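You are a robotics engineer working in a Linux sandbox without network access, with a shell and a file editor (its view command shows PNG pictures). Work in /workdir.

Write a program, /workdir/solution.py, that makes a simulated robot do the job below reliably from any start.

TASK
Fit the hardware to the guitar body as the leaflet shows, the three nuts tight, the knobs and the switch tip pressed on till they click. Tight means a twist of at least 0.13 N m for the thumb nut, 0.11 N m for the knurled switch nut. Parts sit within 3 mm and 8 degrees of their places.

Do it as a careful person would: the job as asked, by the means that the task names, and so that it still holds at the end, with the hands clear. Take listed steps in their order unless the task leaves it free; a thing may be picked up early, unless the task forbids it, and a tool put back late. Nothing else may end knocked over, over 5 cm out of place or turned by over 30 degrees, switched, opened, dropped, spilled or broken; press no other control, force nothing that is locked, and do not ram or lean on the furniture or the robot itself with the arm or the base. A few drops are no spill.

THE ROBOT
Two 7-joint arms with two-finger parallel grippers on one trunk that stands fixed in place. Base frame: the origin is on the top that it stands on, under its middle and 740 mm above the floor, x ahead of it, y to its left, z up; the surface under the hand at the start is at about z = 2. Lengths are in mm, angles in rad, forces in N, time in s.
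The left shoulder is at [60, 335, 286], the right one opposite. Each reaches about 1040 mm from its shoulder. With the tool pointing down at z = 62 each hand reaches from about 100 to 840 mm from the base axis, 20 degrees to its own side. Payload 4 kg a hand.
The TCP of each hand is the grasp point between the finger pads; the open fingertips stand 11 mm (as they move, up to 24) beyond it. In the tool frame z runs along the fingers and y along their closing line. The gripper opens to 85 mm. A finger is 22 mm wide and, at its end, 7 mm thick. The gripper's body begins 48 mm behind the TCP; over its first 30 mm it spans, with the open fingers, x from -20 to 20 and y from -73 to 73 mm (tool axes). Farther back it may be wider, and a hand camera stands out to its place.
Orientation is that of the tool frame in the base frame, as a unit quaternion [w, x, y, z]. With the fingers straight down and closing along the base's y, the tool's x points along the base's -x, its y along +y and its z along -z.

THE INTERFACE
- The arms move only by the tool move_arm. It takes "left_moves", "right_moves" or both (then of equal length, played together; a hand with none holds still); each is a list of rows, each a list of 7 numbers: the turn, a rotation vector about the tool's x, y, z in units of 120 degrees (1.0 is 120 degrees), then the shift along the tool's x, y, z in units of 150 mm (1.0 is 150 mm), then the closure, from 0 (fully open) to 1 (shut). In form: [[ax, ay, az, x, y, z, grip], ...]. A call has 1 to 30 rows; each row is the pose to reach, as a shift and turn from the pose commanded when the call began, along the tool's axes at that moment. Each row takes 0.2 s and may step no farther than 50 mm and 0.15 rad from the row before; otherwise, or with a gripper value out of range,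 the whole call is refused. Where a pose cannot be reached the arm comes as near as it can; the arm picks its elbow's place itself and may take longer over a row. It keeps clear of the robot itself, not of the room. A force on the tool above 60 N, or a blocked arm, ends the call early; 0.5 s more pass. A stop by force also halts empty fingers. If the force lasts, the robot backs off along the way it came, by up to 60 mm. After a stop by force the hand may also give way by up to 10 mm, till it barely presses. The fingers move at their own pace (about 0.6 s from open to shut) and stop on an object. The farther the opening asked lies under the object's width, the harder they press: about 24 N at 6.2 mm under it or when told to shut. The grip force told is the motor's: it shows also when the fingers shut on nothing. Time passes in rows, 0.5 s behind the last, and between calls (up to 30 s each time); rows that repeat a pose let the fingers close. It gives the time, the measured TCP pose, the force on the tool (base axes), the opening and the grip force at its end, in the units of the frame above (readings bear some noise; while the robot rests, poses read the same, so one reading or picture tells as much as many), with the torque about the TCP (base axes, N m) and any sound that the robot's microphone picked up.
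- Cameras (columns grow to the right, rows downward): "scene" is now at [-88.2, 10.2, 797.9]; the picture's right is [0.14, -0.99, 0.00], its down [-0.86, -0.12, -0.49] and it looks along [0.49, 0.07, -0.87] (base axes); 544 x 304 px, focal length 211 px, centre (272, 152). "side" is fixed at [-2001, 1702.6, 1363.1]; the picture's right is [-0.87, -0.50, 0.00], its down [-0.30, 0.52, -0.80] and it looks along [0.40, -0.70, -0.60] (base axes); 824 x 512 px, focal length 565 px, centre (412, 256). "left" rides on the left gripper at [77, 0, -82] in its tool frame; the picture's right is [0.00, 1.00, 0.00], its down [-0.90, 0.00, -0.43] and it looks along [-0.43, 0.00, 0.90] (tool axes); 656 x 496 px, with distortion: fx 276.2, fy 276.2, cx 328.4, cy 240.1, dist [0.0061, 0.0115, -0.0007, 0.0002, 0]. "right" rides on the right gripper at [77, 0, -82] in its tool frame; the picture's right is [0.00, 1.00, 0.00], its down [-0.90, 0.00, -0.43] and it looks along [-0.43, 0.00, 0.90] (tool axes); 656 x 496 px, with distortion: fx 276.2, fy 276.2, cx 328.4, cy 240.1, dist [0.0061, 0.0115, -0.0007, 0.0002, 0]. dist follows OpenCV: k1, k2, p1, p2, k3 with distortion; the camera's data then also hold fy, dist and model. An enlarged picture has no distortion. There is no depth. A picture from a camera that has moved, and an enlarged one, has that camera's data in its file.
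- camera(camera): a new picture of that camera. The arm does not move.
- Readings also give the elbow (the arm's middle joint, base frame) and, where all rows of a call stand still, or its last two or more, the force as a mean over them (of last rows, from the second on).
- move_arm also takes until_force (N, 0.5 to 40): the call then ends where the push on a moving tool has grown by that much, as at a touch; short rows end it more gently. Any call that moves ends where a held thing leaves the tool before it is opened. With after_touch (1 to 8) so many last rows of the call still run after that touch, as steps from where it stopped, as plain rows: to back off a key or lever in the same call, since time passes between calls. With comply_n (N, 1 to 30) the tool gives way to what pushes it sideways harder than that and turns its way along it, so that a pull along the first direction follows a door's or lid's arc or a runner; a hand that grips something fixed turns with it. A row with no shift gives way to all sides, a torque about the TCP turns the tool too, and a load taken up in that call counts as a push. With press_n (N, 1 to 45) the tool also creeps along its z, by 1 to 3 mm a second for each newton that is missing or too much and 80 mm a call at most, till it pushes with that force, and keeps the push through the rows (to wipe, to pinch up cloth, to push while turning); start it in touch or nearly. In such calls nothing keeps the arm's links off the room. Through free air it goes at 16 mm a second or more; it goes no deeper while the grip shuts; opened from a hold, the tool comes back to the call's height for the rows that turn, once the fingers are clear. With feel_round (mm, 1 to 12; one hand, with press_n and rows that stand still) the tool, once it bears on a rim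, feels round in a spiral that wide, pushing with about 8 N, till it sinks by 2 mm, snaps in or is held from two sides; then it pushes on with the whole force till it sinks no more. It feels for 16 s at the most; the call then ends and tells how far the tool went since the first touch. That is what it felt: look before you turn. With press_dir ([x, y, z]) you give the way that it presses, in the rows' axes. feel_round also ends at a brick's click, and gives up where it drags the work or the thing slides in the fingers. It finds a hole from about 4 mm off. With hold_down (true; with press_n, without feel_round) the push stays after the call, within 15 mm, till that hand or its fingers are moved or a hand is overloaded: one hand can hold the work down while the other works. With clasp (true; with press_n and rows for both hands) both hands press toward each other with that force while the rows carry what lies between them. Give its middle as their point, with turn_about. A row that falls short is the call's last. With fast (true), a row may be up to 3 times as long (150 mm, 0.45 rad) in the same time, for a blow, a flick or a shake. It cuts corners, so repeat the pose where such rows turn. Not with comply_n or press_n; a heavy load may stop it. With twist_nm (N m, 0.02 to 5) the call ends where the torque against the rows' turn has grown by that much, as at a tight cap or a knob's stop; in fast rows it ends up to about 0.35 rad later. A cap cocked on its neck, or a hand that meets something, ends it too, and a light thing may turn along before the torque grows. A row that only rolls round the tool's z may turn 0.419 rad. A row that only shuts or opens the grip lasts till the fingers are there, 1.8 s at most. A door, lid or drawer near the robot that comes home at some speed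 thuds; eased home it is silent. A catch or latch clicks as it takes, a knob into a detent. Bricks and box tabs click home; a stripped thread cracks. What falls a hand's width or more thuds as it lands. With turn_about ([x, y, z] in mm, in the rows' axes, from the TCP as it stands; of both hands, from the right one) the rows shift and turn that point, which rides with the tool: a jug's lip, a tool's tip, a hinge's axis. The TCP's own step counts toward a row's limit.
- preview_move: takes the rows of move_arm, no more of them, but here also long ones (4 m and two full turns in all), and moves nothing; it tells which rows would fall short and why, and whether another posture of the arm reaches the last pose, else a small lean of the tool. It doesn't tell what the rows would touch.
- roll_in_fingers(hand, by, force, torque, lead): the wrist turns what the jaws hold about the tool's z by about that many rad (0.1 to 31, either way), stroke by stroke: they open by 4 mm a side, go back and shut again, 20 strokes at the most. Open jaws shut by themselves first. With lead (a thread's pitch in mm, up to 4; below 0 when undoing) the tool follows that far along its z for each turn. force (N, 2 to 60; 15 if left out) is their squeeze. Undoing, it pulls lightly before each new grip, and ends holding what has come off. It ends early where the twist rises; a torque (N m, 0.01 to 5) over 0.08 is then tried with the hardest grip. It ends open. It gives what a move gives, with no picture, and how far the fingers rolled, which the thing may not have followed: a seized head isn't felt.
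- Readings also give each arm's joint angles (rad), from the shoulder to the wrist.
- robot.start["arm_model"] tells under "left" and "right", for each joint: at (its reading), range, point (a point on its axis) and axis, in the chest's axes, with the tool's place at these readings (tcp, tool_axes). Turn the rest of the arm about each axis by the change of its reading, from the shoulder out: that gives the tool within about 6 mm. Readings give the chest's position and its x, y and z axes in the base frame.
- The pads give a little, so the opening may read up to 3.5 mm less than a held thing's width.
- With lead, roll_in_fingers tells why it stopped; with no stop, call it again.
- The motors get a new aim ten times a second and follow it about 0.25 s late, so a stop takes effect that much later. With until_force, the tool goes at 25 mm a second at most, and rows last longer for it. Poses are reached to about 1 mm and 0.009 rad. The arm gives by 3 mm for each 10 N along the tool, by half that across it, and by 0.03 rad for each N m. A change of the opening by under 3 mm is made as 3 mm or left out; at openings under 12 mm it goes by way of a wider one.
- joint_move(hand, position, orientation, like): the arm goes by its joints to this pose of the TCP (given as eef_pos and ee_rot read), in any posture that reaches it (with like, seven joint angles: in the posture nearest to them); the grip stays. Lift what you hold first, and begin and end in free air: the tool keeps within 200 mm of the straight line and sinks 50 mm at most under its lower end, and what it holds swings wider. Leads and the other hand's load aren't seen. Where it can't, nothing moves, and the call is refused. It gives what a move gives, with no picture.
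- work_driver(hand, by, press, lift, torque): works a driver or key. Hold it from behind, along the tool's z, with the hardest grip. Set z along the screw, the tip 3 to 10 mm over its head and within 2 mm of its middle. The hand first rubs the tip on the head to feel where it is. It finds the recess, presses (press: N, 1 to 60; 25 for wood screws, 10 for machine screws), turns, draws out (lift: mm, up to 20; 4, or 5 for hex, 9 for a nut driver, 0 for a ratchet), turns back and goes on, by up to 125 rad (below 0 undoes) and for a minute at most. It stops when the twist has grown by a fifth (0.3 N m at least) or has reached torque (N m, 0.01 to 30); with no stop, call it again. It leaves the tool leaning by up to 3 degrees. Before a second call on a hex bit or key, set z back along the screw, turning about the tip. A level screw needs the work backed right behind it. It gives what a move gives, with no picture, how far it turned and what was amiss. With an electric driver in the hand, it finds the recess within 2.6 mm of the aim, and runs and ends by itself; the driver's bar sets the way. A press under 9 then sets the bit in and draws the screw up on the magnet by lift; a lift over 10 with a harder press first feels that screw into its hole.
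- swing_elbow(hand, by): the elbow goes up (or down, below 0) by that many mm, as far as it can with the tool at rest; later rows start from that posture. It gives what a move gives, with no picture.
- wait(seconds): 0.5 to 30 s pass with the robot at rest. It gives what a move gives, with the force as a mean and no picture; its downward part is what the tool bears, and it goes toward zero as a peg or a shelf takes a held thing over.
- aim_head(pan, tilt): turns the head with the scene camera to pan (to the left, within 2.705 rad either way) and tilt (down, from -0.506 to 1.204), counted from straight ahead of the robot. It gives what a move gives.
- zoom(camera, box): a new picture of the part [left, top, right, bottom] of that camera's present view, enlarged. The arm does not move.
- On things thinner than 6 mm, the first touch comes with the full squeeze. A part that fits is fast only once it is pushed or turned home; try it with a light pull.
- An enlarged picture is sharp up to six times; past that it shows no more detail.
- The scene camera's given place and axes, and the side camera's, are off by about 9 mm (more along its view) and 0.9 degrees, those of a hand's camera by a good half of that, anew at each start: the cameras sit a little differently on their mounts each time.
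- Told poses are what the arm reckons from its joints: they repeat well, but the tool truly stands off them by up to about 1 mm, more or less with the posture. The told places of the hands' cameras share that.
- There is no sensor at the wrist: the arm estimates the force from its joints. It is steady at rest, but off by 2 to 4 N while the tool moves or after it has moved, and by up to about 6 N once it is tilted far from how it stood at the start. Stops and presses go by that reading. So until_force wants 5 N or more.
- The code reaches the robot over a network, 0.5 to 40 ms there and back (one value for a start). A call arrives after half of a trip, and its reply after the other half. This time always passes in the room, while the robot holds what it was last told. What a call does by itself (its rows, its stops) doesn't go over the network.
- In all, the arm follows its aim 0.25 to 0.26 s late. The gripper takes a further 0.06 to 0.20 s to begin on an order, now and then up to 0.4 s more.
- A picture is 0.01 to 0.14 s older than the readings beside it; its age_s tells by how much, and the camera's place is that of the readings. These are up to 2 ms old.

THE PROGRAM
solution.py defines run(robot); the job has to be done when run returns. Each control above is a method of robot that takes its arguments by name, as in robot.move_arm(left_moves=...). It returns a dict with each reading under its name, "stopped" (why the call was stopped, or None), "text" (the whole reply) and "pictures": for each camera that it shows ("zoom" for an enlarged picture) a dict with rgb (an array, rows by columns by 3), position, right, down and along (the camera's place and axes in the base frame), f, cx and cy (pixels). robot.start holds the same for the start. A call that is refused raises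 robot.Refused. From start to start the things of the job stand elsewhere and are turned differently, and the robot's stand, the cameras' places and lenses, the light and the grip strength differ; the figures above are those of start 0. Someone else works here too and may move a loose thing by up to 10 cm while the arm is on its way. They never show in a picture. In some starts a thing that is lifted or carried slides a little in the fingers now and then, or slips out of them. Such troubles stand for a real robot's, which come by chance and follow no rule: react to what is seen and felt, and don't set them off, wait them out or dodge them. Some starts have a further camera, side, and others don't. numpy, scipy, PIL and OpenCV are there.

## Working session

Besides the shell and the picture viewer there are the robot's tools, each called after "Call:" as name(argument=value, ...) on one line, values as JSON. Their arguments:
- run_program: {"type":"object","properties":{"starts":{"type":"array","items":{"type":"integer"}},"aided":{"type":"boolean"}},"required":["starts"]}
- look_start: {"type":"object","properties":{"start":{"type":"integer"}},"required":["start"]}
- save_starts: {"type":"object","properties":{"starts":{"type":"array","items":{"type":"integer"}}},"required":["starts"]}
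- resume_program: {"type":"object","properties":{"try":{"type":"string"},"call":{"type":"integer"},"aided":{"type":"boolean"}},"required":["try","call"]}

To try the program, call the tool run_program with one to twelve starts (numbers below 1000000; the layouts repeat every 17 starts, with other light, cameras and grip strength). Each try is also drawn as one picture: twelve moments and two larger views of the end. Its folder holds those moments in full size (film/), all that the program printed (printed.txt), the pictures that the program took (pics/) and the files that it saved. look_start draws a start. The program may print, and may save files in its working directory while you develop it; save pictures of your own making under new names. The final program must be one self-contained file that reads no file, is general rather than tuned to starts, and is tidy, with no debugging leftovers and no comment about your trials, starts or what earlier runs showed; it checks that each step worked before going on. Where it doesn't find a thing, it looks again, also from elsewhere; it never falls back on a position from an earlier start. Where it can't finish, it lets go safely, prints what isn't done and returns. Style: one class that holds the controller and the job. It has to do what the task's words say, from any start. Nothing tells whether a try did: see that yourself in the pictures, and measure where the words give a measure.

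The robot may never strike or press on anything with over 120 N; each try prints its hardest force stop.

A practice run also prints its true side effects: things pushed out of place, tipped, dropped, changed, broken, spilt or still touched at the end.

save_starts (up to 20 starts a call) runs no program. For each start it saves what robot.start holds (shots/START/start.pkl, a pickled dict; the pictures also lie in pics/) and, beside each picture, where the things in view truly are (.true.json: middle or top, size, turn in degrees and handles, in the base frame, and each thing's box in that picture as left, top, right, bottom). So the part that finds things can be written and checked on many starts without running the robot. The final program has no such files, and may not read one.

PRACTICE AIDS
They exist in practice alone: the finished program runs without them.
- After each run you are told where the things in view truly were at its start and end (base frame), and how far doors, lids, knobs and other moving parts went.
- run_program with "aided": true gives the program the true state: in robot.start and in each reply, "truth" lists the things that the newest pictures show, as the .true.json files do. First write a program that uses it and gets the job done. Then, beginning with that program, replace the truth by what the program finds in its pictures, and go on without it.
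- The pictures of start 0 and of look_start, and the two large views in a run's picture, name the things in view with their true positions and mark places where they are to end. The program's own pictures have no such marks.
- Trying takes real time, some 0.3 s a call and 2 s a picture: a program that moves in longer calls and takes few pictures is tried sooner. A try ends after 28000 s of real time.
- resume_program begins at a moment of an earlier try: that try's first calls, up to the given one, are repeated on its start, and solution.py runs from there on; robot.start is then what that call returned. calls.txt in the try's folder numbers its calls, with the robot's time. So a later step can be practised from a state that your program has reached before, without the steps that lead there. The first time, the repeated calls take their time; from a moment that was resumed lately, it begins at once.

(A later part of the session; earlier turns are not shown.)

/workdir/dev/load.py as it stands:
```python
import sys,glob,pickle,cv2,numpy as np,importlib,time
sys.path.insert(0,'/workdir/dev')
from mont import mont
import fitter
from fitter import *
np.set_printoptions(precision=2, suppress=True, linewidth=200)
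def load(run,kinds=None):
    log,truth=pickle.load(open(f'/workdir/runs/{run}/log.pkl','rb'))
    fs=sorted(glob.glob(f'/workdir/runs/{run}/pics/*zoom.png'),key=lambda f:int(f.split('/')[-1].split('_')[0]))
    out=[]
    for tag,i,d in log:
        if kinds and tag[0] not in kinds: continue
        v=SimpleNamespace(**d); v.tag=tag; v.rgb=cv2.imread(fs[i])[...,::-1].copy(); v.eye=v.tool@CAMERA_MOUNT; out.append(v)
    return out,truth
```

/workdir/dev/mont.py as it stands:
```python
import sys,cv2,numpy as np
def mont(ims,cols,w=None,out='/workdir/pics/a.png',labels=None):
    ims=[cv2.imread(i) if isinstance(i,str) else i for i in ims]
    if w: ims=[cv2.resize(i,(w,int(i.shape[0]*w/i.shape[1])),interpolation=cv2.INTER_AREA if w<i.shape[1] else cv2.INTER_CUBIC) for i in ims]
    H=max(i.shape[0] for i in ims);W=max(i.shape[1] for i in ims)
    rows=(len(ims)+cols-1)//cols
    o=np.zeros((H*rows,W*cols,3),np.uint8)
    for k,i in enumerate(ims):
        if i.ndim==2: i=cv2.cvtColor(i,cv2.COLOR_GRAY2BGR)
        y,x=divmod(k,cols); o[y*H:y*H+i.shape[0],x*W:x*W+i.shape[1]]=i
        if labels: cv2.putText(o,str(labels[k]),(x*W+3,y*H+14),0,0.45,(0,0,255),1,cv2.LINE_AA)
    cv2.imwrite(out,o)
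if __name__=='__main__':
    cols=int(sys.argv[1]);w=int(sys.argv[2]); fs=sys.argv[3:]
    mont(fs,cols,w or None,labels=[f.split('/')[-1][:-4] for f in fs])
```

Call:
run_program(starts=[18,36,54,72,90,108,126,144,162,180,198,216], aided=true)

```text
start 18: the program ran to its end; ended at 233 s after 114 calls; force stops 0; side effects: none; picture: runs/010_start18/film.png
truly, at the start (base frame, mm): guitar body middle [329.0, 201.0, 37.0], turned -86.0 degrees; humbucker middle [216.0, -102.0, 23.0], turned 124.0 degrees; pickup ring middle [405.0, -74.0, 22.0], turned -91.0 degrees; bridge post middle [579.0, 629.0, 16.0], turned 47.0 degrees; humbucker middle [388.0, -231.0, 13.0], turned 73.0 degrees; pickup ring middle [358.0, -148.0, 22.0], turned -113.0 degrees; bridge middle [150.0, 466.0, 7.0], turned -125.0 degrees; tailpiece middle [534.0, 538.0, 20.0], turned 62.0 degrees; switch ring middle [505.0, -80.0, 27.0], turned -91.0 degrees; thumb nut middle [423.0, 505.0, 24.0], turned 58.0 degrees; black volume knob middle [463.0, 637.0, 9.0], turned 12.0 degrees; cream tone knob middle [199.0, 645.0, 9.0], turned 94.0 degrees; thumb nut middle [394.0, 558.0, 24.0], turned -98.0 degrees; black volume knob middle [295.0, 630.0, 9.0], turned -86.0 degrees; cream tone knob middle [485.0, 440.0, 11.0], turned 10.0 degrees; knurled switch nut middle [583.0, -140.0, 4.0], turned 11.0 degrees
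truly, at the end (base frame, mm): guitar body middle [329.0, 201.0, 37.0], turned -86.0 degrees; humbucker middle [216.0, -102.0, 23.0], turned 124.0 degrees; pickup ring middle [405.0, -74.0, 22.0], turned -91.0 degrees; bridge post middle [579.0, 629.0, 16.0], turned 47.0 degrees; humbucker middle [388.0, -231.0, 13.0], turned 73.0 degrees; pickup ring middle [358.0, -148.0, 22.0], turned -113.0 degrees; bridge middle [150.0, 466.0, 7.0], turned -125.0 degrees; tailpiece middle [534.0, 538.0, 20.0], turned 62.0 degrees; switch ring middle [505.0, -80.0, 27.0], turned -91.0 degrees; thumb nut middle [423.0, 505.0, 24.0], turned 58.0 degrees; black volume knob middle [463.0, 637.0, 9.0], turned 12.0 degrees; cream tone knob middle [199.0, 645.0, 9.0], turned 94.0 degrees; thumb nut middle [394.0, 558.0, 24.0], turned -98.0 degrees; black volume knob middle [295.0, 630.0, 9.0], turned -86.0 degrees; cream tone knob middle [485.0, 440.0, 11.0], turned 10.0 degrees; knurled switch nut middle [583.0, -140.0, 4.0], turned 11.0 degrees
16 parts

start 36: the program ran to its end; ended at 333 s after 141 calls; force stops 0; side effects: none; picture: runs/010_start36/film.png
truly, at the start (base frame, mm): guitar body middle [365.0, 7.0, 37.0], turned -90.0 degrees; humbucker middle [573.0, -394.0, 13.0], turned 163.0 degrees; pickup ring middle [394.0, -315.0, 22.0], turned 46.0 degrees; bridge post middle [547.0, 440.0, 16.0], turned 68.0 degrees; humbucker middle [153.0, -198.0, 13.0], turned 97.0 degrees; pickup ring middle [389.0, -426.0, 14.0], turned 143.0 degrees; bridge post middle [596.0, 260.0, 16.0], turned -37.0 degrees; bridge middle [337.0, 457.0, 7.0], turned 98.0 degrees; tailpiece middle [533.0, 289.0, 21.0], turned 31.0 degrees; switch ring middle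 [503.0, -276.0, 27.0], turned -89.0 degrees; thumb nut middle [459.0, 416.0, 6.0], turned -31.0 degrees; black volume knob middle [266.0, 422.0, 9.0], turned -14.0 degrees; black volume knob middle [273.0, 277.0, 27.0], turned -95.0 degrees; cream tone knob middle [311.0, 330.0, 27.0], turned -84.0 degrees; knurled switch nut middle [603.0, -265.0, 4.0], turned -37.0 degrees; switch tip middle [280.0, -406.0, 6.0], turned -63.0 degrees
truly, at the end (base frame, mm): guitar body middle [365.0, 7.0, 37.0], turned -90.0 degrees; humbucker middle [573.0, -394.0, 13.0], turned 163.0 degrees; pickup ring middle [394.0, -315.0, 22.0], turned 46.0 degrees; bridge post middle [547.0, 440.0, 16.0], turned 68.0 degrees; humbucker middle [153.0, -198.0, 13.0], turned 97.0 degrees; pickup ring middle [389.0, -426.0, 14.0], turned 143.0 degrees; bridge post middle [596.0, 260.0, 16.0], turned -37.0 degrees; bridge middle [337.0, 457.0, 7.0], turned 98.0 degrees; tailpiece middle [533.0, 289.0, 21.0], turned 31.0 degrees; thumb nut middle [459.0, 416.0, 6.0], turned -31.0 degrees; black volume knob middle [266.0, 422.0, 9.0], turned -14.0 degrees; black volume knob middle [273.0, 277.0, 27.0], turned -95.0 degrees; cream tone knob middle [311.0, 330.0, 27.0], turned -84.0 degrees; switch tip middle [280.0, -406.0, 6.0], turned -63.0 degrees; pickup board middle [396.0, -313.0, 16.0], turned -89.0 degrees; valve shield middle [287.0, 616.0, 56.0], turned -90.0 degrees
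17 parts
no view [204.96595691 391.41172763   5.87932283]
no view [174.59198286 337.29225738  12.0216863 ]

start 54: the program ran to its end; ended at 297 s after 128 calls; force stops 0; side effects: none; picture: runs/010_start54/film.png
truly, at the start (base frame, mm): guitar body middle [365.0, 107.0, 37.0], turned -90.0 degrees; humbucker middle [149.0, -103.0, 13.0], turned -43.0 degrees; pickup ring middle [341.0, -285.0, 20.0], turned -2.0 degrees; humbucker middle [230.0, -297.0, 24.0], turned -170.0 degrees; pickup ring middle [531.0, -287.0, 13.0], turned 129.0 degrees; bridge post middle [417.0, 511.0, 20.0], turned -78.0 degrees; bridge middle [219.0, 348.0, 7.0], turned 97.0 degrees; tailpiece middle [413.0, 384.0, 25.0], turned -5.0 degrees; switch ring middle [487.0, -177.0, 27.0], turned -93.0 degrees; cream tone knob middle [404.0, 472.0, 27.0], turned 25.0 degrees; thumb nut middle [326.0, 372.0, 24.0], turned -48.0 degrees; black volume knob middle [251.0, 522.0, 9.0], turned 142.0 degrees; cream tone knob middle [353.0, 524.0, 9.0], turned 178.0 degrees; knurled switch nut middle [455.0, -337.0, 4.0], turned 179.0 degrees; switch tip middle [389.0, -322.0, 6.0], turned 55.0 degrees; pickup board middle [377.0, -208.0, 16.0], turned -93.0 degrees
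truly, at the end (base frame, mm): guitar body middle [365.0, 107.0, 37.0], turned -90.0 degrees; humbucker middle [149.0, -103.0, 13.0], turned -43.0 degrees; pickup ring middle [341.0, -285.0, 20.0], turned -2.0 degrees; humbucker middle [230.0, -297.0, 24.0], turned -170.0 degrees; pickup ring middle [531.0, -287.0, 13.0], turned 129.0 degrees; bridge post middle [417.0, 511.0, 20.0], turned -78.0 degrees; bridge middle [219.0, 348.0, 7.0], turned 97.0 degrees; tailpiece middle [413.0, 384.0, 25.0], turned -5.0 degrees; switch ring middle [487.0, -177.0, 27.0], turned -93.0 degrees; cream tone knob middle [404.0, 472.0, 27.0], turned 25.0 degrees; thumb nut middle [326.0, 372.0, 24.0], turned -48.0 degrees; black volume knob middle [251.0, 522.0, 9.0], turned 142.0 degrees; cream tone knob middle [353.0, 524.0, 9.0], turned 178.0 degrees; knurled switch nut middle [455.0, -337.0, 4.0], turned 179.0 degrees; switch tip middle [389.0, -322.0, 6.0], turned 55.0 degrees; pickup board middle [377.0, -208.0, 16.0], turned -93.0 degrees
17 parts

start 72: the program ran to its end; ended at 303 s after 128 calls; force stops 0; side effects: none; picture: runs/010_start72/film.png
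truly, at the start (base frame, mm): guitar body middle [350.0, 51.0, 37.0], turned -91.0 degrees; humbucker middle [262.0, -270.0, 31.0], turned -22.0 degrees; pickup ring middle [537.0, -388.0, 14.0], turned -34.0 degrees; humbucker middle [376.0, -252.0, 31.0], turned 103.0 degrees; pickup ring middle [259.0, -401.0, 4.0], turned -18.0 degrees; bridge post middle [569.0, 368.0, 16.0], turned -100.0 degrees; bridge middle [256.0, 331.0, 25.0], turned 39.0 degrees; tailpiece middle [186.0, 491.0, 7.0], turned 79.0 degrees; switch ring middle [504.0, -241.0, 27.0], turned -90.0 degrees; thumb nut middle [318.0, 466.0, 6.0], turned 169.0 degrees; black volume knob middle [170.0, 291.0, 9.0], turned 146.0 degrees; cream tone knob middle [449.0, 499.0, 9.0], turned 167.0 degrees; thumb nut middle [404.0, 346.0, 24.0], turned -131.0 degrees; black volume knob middle [548.0, 450.0, 9.0], turned 25.0 degrees; cream tone knob middle [150.0, 153.0, 9.0], turned -17.0 degrees; knurled switch nut middle [372.0, -387.0, 4.0], turned 81.0 degrees
truly, at the end (base frame, mm): guitar body middle [350.0, 51.0, 37.0], turned -91.0 degrees; humbucker middle [262.0, -270.0, 31.0], turned -22.0 degrees; pickup ring middle [537.0, -388.0, 14.0], turned -34.0 degrees; humbucker middle [376.0, -252.0, 31.0], turned 103.0 degrees; pickup ring middle [259.0, -401.0, 4.0], turned -18.0 degrees; bridge post middle [569.0, 368.0, 16.0], turned -100.0 degrees; bridge middle [256.0, 331.0, 25.0], turned 39.0 degrees; tailpiece middle [186.0, 491.0, 7.0], turned 79.0 degrees; switch ring middle [504.0, -241.0, 27.0], turned -90.0 degrees; thumb nut middle [318.0, 466.0, 6.0], turned 169.0 degrees; cream tone knob middle [449.0, 499.0, 9.0], turned 167.0 degrees; thumb nut middle [404.0, 346.0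, 24.0], turned -131.0 degrees; black volume knob middle [548.0, 450.0, 9.0], turned 25.0 degrees; knurled switch nut middle [372.0, -387.0, 4.0], turned 81.0 degrees; switch tip middle [563.0, -172.0, 6.0], turned 25.0 degrees; pickup board middle [396.0, -277.0, 16.0], turned -90.0 degrees
17 parts

start 90: the program ran to its end; ended at 288 s after 127 calls; force stops 0; side effects: none; picture: runs/010_start90/film.png
truly, at the start (base frame, mm): guitar body middle [337.0, 51.0, 37.0], turned -87.0 degrees; humbucker middle [380.0, -312.0, 31.0], turned -174.0 degrees; pickup ring middle [594.0, -343.0, 4.0], turned 144.0 degrees; bridge post middle [554.0, 397.0, 16.0], turned -169.0 degrees; humbucker middle [259.0, -352.0, 26.0], turned -23.0 degrees; pickup ring middle [483.0, -361.0, 16.0], turned 170.0 degrees; bridge middle [443.0, 308.0, 7.0], turned 89.0 degrees; tailpiece middle [449.0, 467.0, 10.0], turned -90.0 degrees; switch ring middle [483.0, -229.0, 27.0], turned -90.0 degrees; black volume knob middle [435.0, 386.0, 9.0], turned -56.0 degrees; cream tone knob middle [385.0, 504.0, 9.0], turned 97.0 degrees; black volume knob middle [315.0, 370.0, 27.0], turned 95.0 degrees; cream tone knob middle [346.0, 426.0, 27.0], turned 107.0 degrees; knurled switch nut middle [426.0, -377.0, 4.0], turned 32.0 degrees; switch tip middle [216.0, -223.0, 6.0], turned -13.0 degrees; filter capacitor middle [435.0, 598.0, 50.0], turned -90.0 degrees
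truly, at the end (base frame, mm): guitar body middle [337.0, 51.0, 37.0], turned -87.0 degrees; humbucker middle [380.0, -312.0, 31.0], turned -174.0 degrees; pickup ring middle [594.0, -343.0, 4.0], turned 144.0 degrees; bridge post middle [554.0, 397.0, 16.0], turned -169.0 degrees; humbucker middle [259.0, -352.0, 26.0], turned -23.0 degrees; pickup ring middle [483.0, -361.0, 16.0], turned 170.0 degrees; bridge middle [443.0, 308.0, 7.0], turned 89.0 degrees; tailpiece middle [449.0, 467.0, 10.0], turned -90.0 degrees; black volume knob middle [435.0, 386.0, 9.0], turned -56.0 degrees; cream tone knob middle [385.0, 504.0, 9.0], turned 97.0 degrees; black volume knob middle [315.0, 370.0, 27.0], turned 95.0 degrees; cream tone knob middle [346.0, 426.0, 27.0], turned 107.0 degrees; knurled switch nut middle [426.0, -377.0, 4.0], turned 32.0 degrees; pickup board middle [375.0, -265.0, 16.0], turned -90.0 degrees; valve shield middle [287.0, 666.0, 56.0], turned -90.0 degrees; pilot jewel middle [241.0, 652.0, 38.0], turned -90.0 degrees
17 parts

start 108: the program ran to its end; ended at 294 s after 129 calls; force stops 0; side effects: none; picture: runs/010_start108/film.png
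truly, at the start (base frame, mm): guitar body middle [348.0, 104.0, 37.0], turned -91.0 degrees; humbucker middle [600.0, -143.0, 13.0], turned -90.0 degrees; pickup ring middle [115.0, -210.0, 16.0], turned 165.0 degrees; bridge post middle [609.0, 373.0, 16.0], turned 18.0 degrees; humbucker middle [195.0, -225.0, 31.0], turned 2.0 degrees; pickup ring middle [474.0, -268.0, 4.0], turned 93.0 degrees; bridge post middle [658.0, 411.0, 16.0], turned 12.0 degrees; bridge middle [310.0, 527.0, 17.0], turned 64.0 degrees; tailpiece middle [533.0, 346.0, 11.0], turned -90.0 degrees; switch ring middle [388.0, -212.0, 27.0], turned -93.0 degrees; thumb nut middle [368.0, 351.0, 6.0], turned -76.0 degrees; cream tone knob middle [403.0, 422.0, 27.0], turned -161.0 degrees; thumb nut middle [495.0, 430.0, 24.0], turned 124.0 degrees; black volume knob middle [203.0, 469.0, 9.0], turned -70.0 degrees; cream tone knob middle [253.0, 383.0, 27.0], turned 150.0 degrees; knurled switch nut middle [542.0, -162.0, 4.0], turned -173.0 degrees
truly, at the end (base frame, mm): guitar body middle [348.0, 104.0, 37.0], turned -91.0 degrees; humbucker middle [600.0, -143.0, 13.0], turned -90.0 degrees; pickup ring middle [115.0, -210.0, 16.0], turned 165.0 degrees; bridge post middle [609.0, 373.0, 16.0], turned 18.0 degrees; humbucker middle [195.0, -225.0, 31.0], turned 2.0 degrees; pickup ring middle [474.0, -268.0, 4.0], turned 93.0 degrees; bridge post middle [658.0, 411.0, 16.0], turned 12.0 degrees; bridge middle [310.0, 527.0, 17.0], turned 64.0 degrees; tailpiece middle [533.0, 346.0, 11.0], turned -90.0 degrees; switch ring middle [388.0, -212.0, 27.0], turned -93.0 degrees; cream tone knob middle [403.0, 422.0, 27.0], turned -161.0 degrees; thumb nut middle [495.0, 430.0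, 24.0], turned 124.0 degrees; knurled switch nut middle [542.0, -162.0, 4.0], turned -173.0 degrees; switch tip middle [505.0, -322.0, 6.0], turned -175.0 degrees; pickup board middle [278.0, -242.0, 16.0], turned -93.0 degrees; patch plug middle [114.0, -669.0, 6.0], turned 4.0 degrees
17 parts

start 126: the program ran to its end; ended at 332 s after 132 calls; force stops 0; side effects: none; picture: runs/010_start126/film.png
truly, at the start (base frame, mm): guitar body middle [364.0, 7.0, 37.0], turned -90.0 degrees; humbucker middle [562.0, -300.0, 13.0], turned 158.0 degrees; pickup ring middle [549.0, -433.0, 4.0], turned -92.0 degrees; humbucker middle [178.0, -265.0, 13.0], turned 135.0 degrees; pickup ring middle [312.0, -417.0, 4.0], turned 98.0 degrees; bridge post middle [300.0, 471.0, 16.0], turned 22.0 degrees; bridge middle [339.0, 337.0, 25.0], turned -82.0 degrees; tailpiece middle [460.0, 416.0, 7.0], turned 90.0 degrees; switch ring middle [483.0, -279.0, 27.0], turned -90.0 degrees; thumb nut middle [192.0, 432.0, 6.0], turned 125.0 degrees; black volume knob middle [573.0, 295.0, 9.0], turned -42.0 degrees; cream tone knob middle [262.0, 343.0, 27.0], turned -75.0 degrees; thumb nut middle [528.0, 369.0, 24.0], turned -160.0 degrees; cream tone knob middle [154.0, 354.0, 9.0], turned 148.0 degrees; knurled switch nut middle [428.0, -394.0, 9.0], turned -178.0 degrees; switch tip middle [510.0, -215.0, 8.0], turned 40.0 degrees
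truly, at the end (base frame, mm): guitar body middle [364.0, 7.0, 37.0], turned -90.0 degrees; humbucker middle [562.0, -300.0, 13.0], turned 158.0 degrees; pickup ring middle [549.0, -433.0, 4.0], turned -92.0 degrees; humbucker middle [178.0, -265.0, 13.0], turned 135.0 degrees; pickup ring middle [312.0, -417.0, 4.0], turned 98.0 degrees; bridge post middle [300.0, 471.0, 16.0], turned 22.0 degrees; bridge middle [339.0, 337.0, 25.0], turned -82.0 degrees; tailpiece middle [460.0, 416.0, 7.0], turned 90.0 degrees; switch ring middle [483.0, -279.0, 27.0], turned -90.0 degrees; thumb nut middle [192.0, 432.0, 6.0], turned 125.0 degrees; black volume knob middle [573.0, 295.0, 9.0], turned -42.0 degrees; cream tone knob middle [262.0, 343.0, 27.0], turned -75.0 degrees; thumb nut middle [528.0, 369.0, 24.0], turned -160.0 degrees; knurled switch nut middle [428.0, -394.0, 9.0], turned -178.0 degrees; switch tip middle [510.0, -215.0, 8.0], turned 40.0 degrees; pickup board middle [375.0, -315.0, 16.0], turned -90.0 degrees
17 parts
no view [154.77681    353.01999603   7.64115467]

start 144: the program ran to its end; ended at 261 s after 116 calls; force stops 0; side effects: none; picture: runs/010_start144/film.png
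truly, at the start (base frame, mm): guitar body middle [283.0, -10.0, 37.0], turned -1.0 degrees; humbucker middle [575.0, -358.0, 13.0], turned 177.0 degrees; pickup ring middle [414.0, -438.0, 4.0], turned 129.0 degrees; bridge post middle [181.0, 235.0, 16.0], turned 3.0 degrees; humbucker middle [287.0, -433.0, 13.0], turned 104.0 degrees; pickup ring middle [233.0, -223.0, 17.0], turned 58.0 degrees; bridge post middle [259.0, 185.0, 18.0], turned -25.0 degrees; bridge middle [507.0, 211.0, 9.0], turned 172.0 degrees; tailpiece middle [502.0, 458.0, 10.0], turned -6.0 degrees; switch ring middle [483.0, -279.0, 27.0], turned -90.0 degrees; thumb nut middle [192.0, 408.0, 6.0], turned 146.0 degrees; black volume knob middle [359.0, 444.0, 9.0], turned 40.0 degrees; cream tone knob middle [435.0, 266.0, 9.0], turned -92.0 degrees; thumb nut middle [312.0, 213.0, 8.0], turned -54.0 degrees; black volume knob middle [170.0, 297.0, 9.0], turned -122.0 degrees; cream tone knob middle [359.0, 218.0, 11.0], turned -84.0 degrees
truly, at the end (base frame, mm): guitar body middle [283.0, -10.0, 37.0], turned -1.0 degrees; humbucker middle [575.0, -358.0, 13.0], turned 177.0 degrees; pickup ring middle [414.0, -438.0, 4.0], turned 129.0 degrees; bridge post middle [181.0, 235.0, 16.0], turned 3.0 degrees; humbucker middle [287.0, -433.0, 13.0], turned 104.0 degrees; pickup ring middle [233.0, -223.0, 17.0], turned 58.0 degrees; bridge post middle [259.0, 185.0, 18.0], turned -25.0 degrees; bridge middle [507.0, 211.0, 9.0], turned 172.0 degrees; tailpiece middle [502.0, 458.0, 10.0], turned -6.0 degrees; switch ring middle [483.0, -279.0, 27.0], turned -90.0 degrees; thumb nut middle [192.0, 408.0, 6.0], turned 146.0 degrees; black volume knob middle [359.0, 444.0, 9.0],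 turned 40.0 degrees; cream tone knob middle [435.0, 266.0, 9.0], turned -92.0 degrees; thumb nut middle [312.0, 213.0, 8.0], turned -54.0 degrees; black volume knob middle [170.0, 297.0, 9.0], turned -122.0 degrees; cream tone knob middle [359.0, 218.0, 11.0], turned -84.0 degrees
15 parts
no view [187.34795287 409.39725918   6.25830204]
no view [171.43497998 293.93969601   1.742523  ]

start 162: the program ran to its end; ended at 277 s after 120 calls; force stops 0; side effects: none; picture: runs/010_start162/film.png
truly, at the start (base frame, mm): guitar body middle [364.0, 7.0, 37.0], turned -90.0 degrees; humbucker middle [253.0, -332.0, 31.0], turned 3.0 degrees; pickup ring middle [319.0, -239.0, 17.0], turned -88.0 degrees; bridge post middle [434.0, 243.0, 16.0], turned 95.0 degrees; humbucker middle [587.0, -338.0, 13.0], turned -156.0 degrees; pickup ring middle [419.0, -427.0, 14.0], turned -7.0 degrees; bridge post middle [292.0, 253.0, 9.0], turned 173.0 degrees; bridge middle [354.0, 458.0, 7.0], turned -94.0 degrees; tailpiece middle [482.0, 379.0, 25.0], turned 15.0 degrees; switch ring middle [474.0, -281.0, 27.0], turned -89.0 degrees; thumb nut middle [340.0, 317.0, 24.0], turned 25.0 degrees; black volume knob middle [355.0, 270.0, 27.0], turned 91.0 degrees; cream tone knob middle [146.0, 427.0, 11.0], turned 58.0 degrees; thumb nut middle [427.0, 342.0, 24.0], turned 96.0 degrees; black volume knob middle [326.0, 399.0, 27.0], turned -31.0 degrees; cream tone knob middle [152.0, 167.0, 9.0], turned 156.0 degrees
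truly, at the end (base frame, mm): guitar body middle [364.0, 7.0, 37.0], turned -90.0 degrees; humbucker middle [253.0, -332.0, 31.0], turned 3.0 degrees; pickup ring middle [319.0, -239.0, 17.0], turned -88.0 degrees; bridge post middle [434.0, 243.0, 16.0], turned 95.0 degrees; humbucker middle [587.0, -338.0, 13.0], turned -156.0 degrees; pickup ring middle [419.0, -427.0, 14.0], turned -7.0 degrees; bridge post middle [292.0, 253.0, 9.0], turned 173.0 degrees; bridge middle [354.0, 458.0, 7.0], turned -94.0 degrees; tailpiece middle [482.0, 379.0, 25.0], turned 15.0 degrees; switch ring middle [474.0, -281.0, 27.0], turned -89.0 degrees; thumb nut middle [340.0, 317.0, 24.0], turned 25.0 degrees; black volume knob middle [355.0, 270.0, 27.0], turned 91.0 degrees; cream tone knob middle [146.0, 427.0, 11.0], turned 58.0 degrees; thumb nut middle [427.0, 342.0, 24.0], turned 96.0 degrees; black volume knob middle [326.0, 399.0, 27.0], turned -31.0 degrees; cream tone knob middle [152.0, 167.0, 9.0], turned 156.0 degrees
15 parts

start 180: the program ran to its end; ended at 240 s after 117 calls; force stops 0; side effects: none; picture: runs/010_start180/film.png
truly, at the start (base frame, mm): guitar body middle [357.0, -90.0, 37.0], turned -93.0 degrees; humbucker middle [326.0, -332.0, 20.0], turned 89.0 degrees; pickup ring middle [155.0, -385.0, 4.0], turned 173.0 degrees; bridge post middle [368.0, 375.0, 16.0], turned 65.0 degrees; humbucker middle [431.0, -417.0, 31.0], turned 72.0 degrees; pickup ring middle [455.0, -525.0, 22.0], turned -155.0 degrees; bridge post middle [375.0, 334.0, 16.0], turned -25.0 degrees; bridge middle [567.0, 223.0, 7.0], turned -31.0 degrees; tailpiece middle [433.0, 349.0, 17.0], turned 3.0 degrees; switch ring middle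 [550.0, -431.0, 27.0], turned -98.0 degrees; thumb nut middle [477.0, 240.0, 24.0], turned -16.0 degrees; black volume knob middle [155.0, 286.0, 9.0], turned -57.0 degrees; cream tone knob middle [308.0, 153.0, 11.0], turned 173.0 degrees; thumb nut middle [259.0, 345.0, 6.0], turned -83.0 degrees; black volume knob middle [206.0, 221.0, 9.0], turned -18.0 degrees; cream tone knob middle [194.0, 331.0, 9.0], turned 177.0 degrees
truly, at the end (base frame, mm): guitar body middle [357.0, -90.0, 37.0], turned -93.0 degrees; humbucker middle [326.0, -332.0, 20.0], turned 89.0 degrees; pickup ring middle [155.0, -385.0, 4.0], turned 173.0 degrees; bridge post middle [368.0, 375.0, 16.0], turned 65.0 degrees; humbucker middle [431.0, -417.0, 31.0], turned 72.0 degrees; pickup ring middle [455.0, -525.0, 22.0], turned -155.0 degrees; bridge post middle [375.0, 334.0, 16.0], turned -25.0 degrees; bridge middle [567.0, 223.0, 7.0], turned -31.0 degrees; tailpiece middle [433.0, 349.0, 17.0], turned 3.0 degrees; switch ring middle [550.0, -431.0, 27.0], turned -98.0 degrees; thumb nut middle [477.0, 240.0, 24.0], turned -16.0 degrees; black volume knob middle [155.0, 286.0, 9.0], turned -57.0 degrees; cream tone knob middle [308.0, 153.0, 11.0], turned 173.0 degrees; thumb nut middle [259.0, 345.0, 6.0], turned -83.0 degrees; black volume knob middle [206.0, 221.0, 9.0], turned -18.0 degrees; cream tone knob middle [194.0, 331.0, 9.0], turned 177.0 degrees
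15 parts
no view [ 155.06859091 -386.94542288    1.01843228]

start 198: the program ran to its end; ended at 383 s after 185 calls; force stops 0; side effects: none; picture: runs/010_start198/film.png
truly, at the start (base frame, mm): guitar body middle [365.0, 7.0, 37.0], turned -90.0 degrees; humbucker middle [448.0, -405.0, 25.0], turned -129.0 degrees; pickup ring middle [596.0, -292.0, 4.0], turned -150.0 degrees; humbucker middle [187.0, -304.0, 13.0], turned 32.0 degrees; pickup ring middle [378.0, -254.0, 22.0], turned 112.0 degrees; bridge middle [577.0, 315.0, 7.0], turned -153.0 degrees; tailpiece middle [499.0, 335.0, 25.0], turned 0.0 degrees; switch ring middle [483.0, -279.0, 27.0], turned -90.0 degrees; thumb nut middle [462.0, 252.0, 6.0], turned 30.0 degrees; black volume knob middle [238.0, 329.0, 27.0], turned 85.0 degrees; cream tone knob middle [453.0, 367.0, 27.0], turned 81.0 degrees; thumb nut middle [424.0, 432.0, 6.0], turned -71.0 degrees; black volume knob middle [208.0, 392.0, 9.0], turned 25.0 degrees; cream tone knob middle [324.0, 456.0, 9.0], turned 162.0 degrees; knurled switch nut middle [544.0, -235.0, 4.0], turned 143.0 degrees; switch tip middle [303.0, -331.0, 24.0], turned 125.0 degrees
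truly, at the end (base frame, mm): guitar body middle [365.0, 7.0, 37.0], turned -90.0 degrees; humbucker middle [448.0, -405.0, 25.0], turned -129.0 degrees; pickup ring middle [596.0, -292.0, 4.0], turned -150.0 degrees; humbucker middle [187.0, -304.0, 13.0], turned 32.0 degrees; pickup ring middle [378.0, -254.0, 22.0], turned 112.0 degrees; bridge middle [577.0, 315.0, 7.0], turned -153.0 degrees; tailpiece middle [499.0, 335.0, 25.0], turned 0.0 degrees; switch ring middle [483.0, -279.0, 27.0], turned -90.0 degrees; thumb nut middle [462.0, 252.0, 6.0], turned 30.0 degrees; cream tone knob middle [453.0, 367.0, 27.0], turned 81.0 degrees; thumb nut middle [424.0, 432.0, 6.0], turned -71.0 degrees; cream tone knob middle [324.0, 456.0, 9.0], turned 162.0 degrees; switch tip middle [303.0, -331.0, 24.0], turned 125.0 degrees; pickup board middle [375.0, -315.0, 16.0], turned -90.0 degrees; valve shield middle [287.0, 616.0, 56.0], turned -90.0 degrees; pilot jewel middle [241.0, 602.0, 38.0], turned -90.0 degrees
17 parts
no view [ 95.35658692 406.48234589  23.24151307]
no view [ 184.11353895 -305.08390224   10.64072692]
no view [ 184.11353895 -305.08390224   10.64072692]
no view [ 302.5716765  -329.82704343   29.76875702]
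no view [ 302.5716765  -329.82704343   29.76875702]
no view [ 302.5716765  -329.82704343   29.76875702]

start 216: the program ran to its end; ended at 369 s after 141 calls; force stops 0; side effects: none; picture: runs/010_start216/film.png
truly, at the start (base frame, mm): guitar body middle [364.0, 7.0, 37.0], turned -90.0 degrees; humbucker middle [375.0, -386.0, 31.0], turned -61.0 degrees; pickup ring middle [461.0, -316.0, 22.0], turned -103.0 degrees; humbucker middle [175.0, -252.0, 13.0], turned -169.0 degrees; pickup ring middle [561.0, -507.0, 4.0], turned 23.0 degrees; bridge post middle [261.0, 448.0, 16.0], turned -25.0 degrees; bridge middle [590.0, 303.0, 7.0], turned 114.0 degrees; tailpiece middle [470.0, 293.0, 25.0], turned -46.0 degrees; switch ring middle [558.0, -342.0, 27.0], turned -103.0 degrees; thumb nut middle [400.0, 243.0, 7.0], turned 133.0 degrees; black volume knob middle [441.0, 458.0, 9.0], turned -121.0 degrees; cream tone knob middle [207.0, 411.0, 9.0], turned -170.0 degrees; thumb nut middle [267.0, 241.0, 7.0], turned 9.0 degrees; black volume knob middle [197.0, 309.0, 9.0], turned -86.0 degrees; cream tone knob middle [307.0, 461.0, 11.0], turned 2.0 degrees; pickup board middle [444.0, -352.0, 16.0], turned -103.0 degrees
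truly, at the end (base frame, mm): guitar body middle [364.0, 7.0, 37.0], turned -90.0 degrees; humbucker middle [375.0, -386.0, 31.0], turned -61.0 degrees; pickup ring middle [461.0, -316.0, 22.0], turned -103.0 degrees; humbucker middle [175.0, -252.0, 13.0], turned -169.0 degrees; pickup ring middle [561.0, -507.0, 4.0], turned 23.0 degrees; bridge post middle [261.0, 448.0, 16.0], turned -25.0 degrees; bridge middle [590.0, 303.0, 7.0], turned 114.0 degrees; tailpiece middle [470.0, 293.0, 25.0], turned -46.0 degrees; switch ring middle [558.0, -342.0, 27.0], turned -103.0 degrees; thumb nut middle [400.0, 243.0, 7.0], turned 133.0 degrees; black volume knob middle [441.0, 458.0, 9.0], turned -121.0 degrees; thumb nut middle [267.0, 241.0, 7.0], turned 9.0 degrees; cream tone knob middle [307.0, 461.0, 11.0], turned 2.0 degrees; knurled switch nut middle [189.0, -410.0, 4.0], turned 59.0 degrees; pickup board middle [444.0, -352.0, 16.0], turned -103.0 degrees; valve shield middle [287.0, 616.0, 56.0], turned -90.0 degrees
17 parts
no view [ 179.47763898 -352.58865523   13.24994575]
no view [ 185.17557193 -405.31121144    5.29929863]
```

```bash
cd /workdir; python3 - <<'EOF'
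exec(open('dev/load.py').read())
ims=[];lab=[]
for r in sorted(glob.glob('runs/010_*')):
    V,T=load(r[5:],['part'])
    seen={}
    for v in V:
        t=v.tag[1]
        if t['tilt']>45:
            k=tuple(t['centre']); seen[k]=seen.get(k,0)+1
            if seen[k]==3 or (seen[k]==1 and t['name']!='switch tip' and t['tilt']>100):
                im=v.rgb[...,::-1]
                if t['size'][1]<40: im=im[100:400,130:520]
                ims.append(im);lab.append(f"{r[14:]} {t['name'][:9]} {t['tilt']}")
mont(ims,6,320,labels=lab)
EOF
```

```text
(no output)
```

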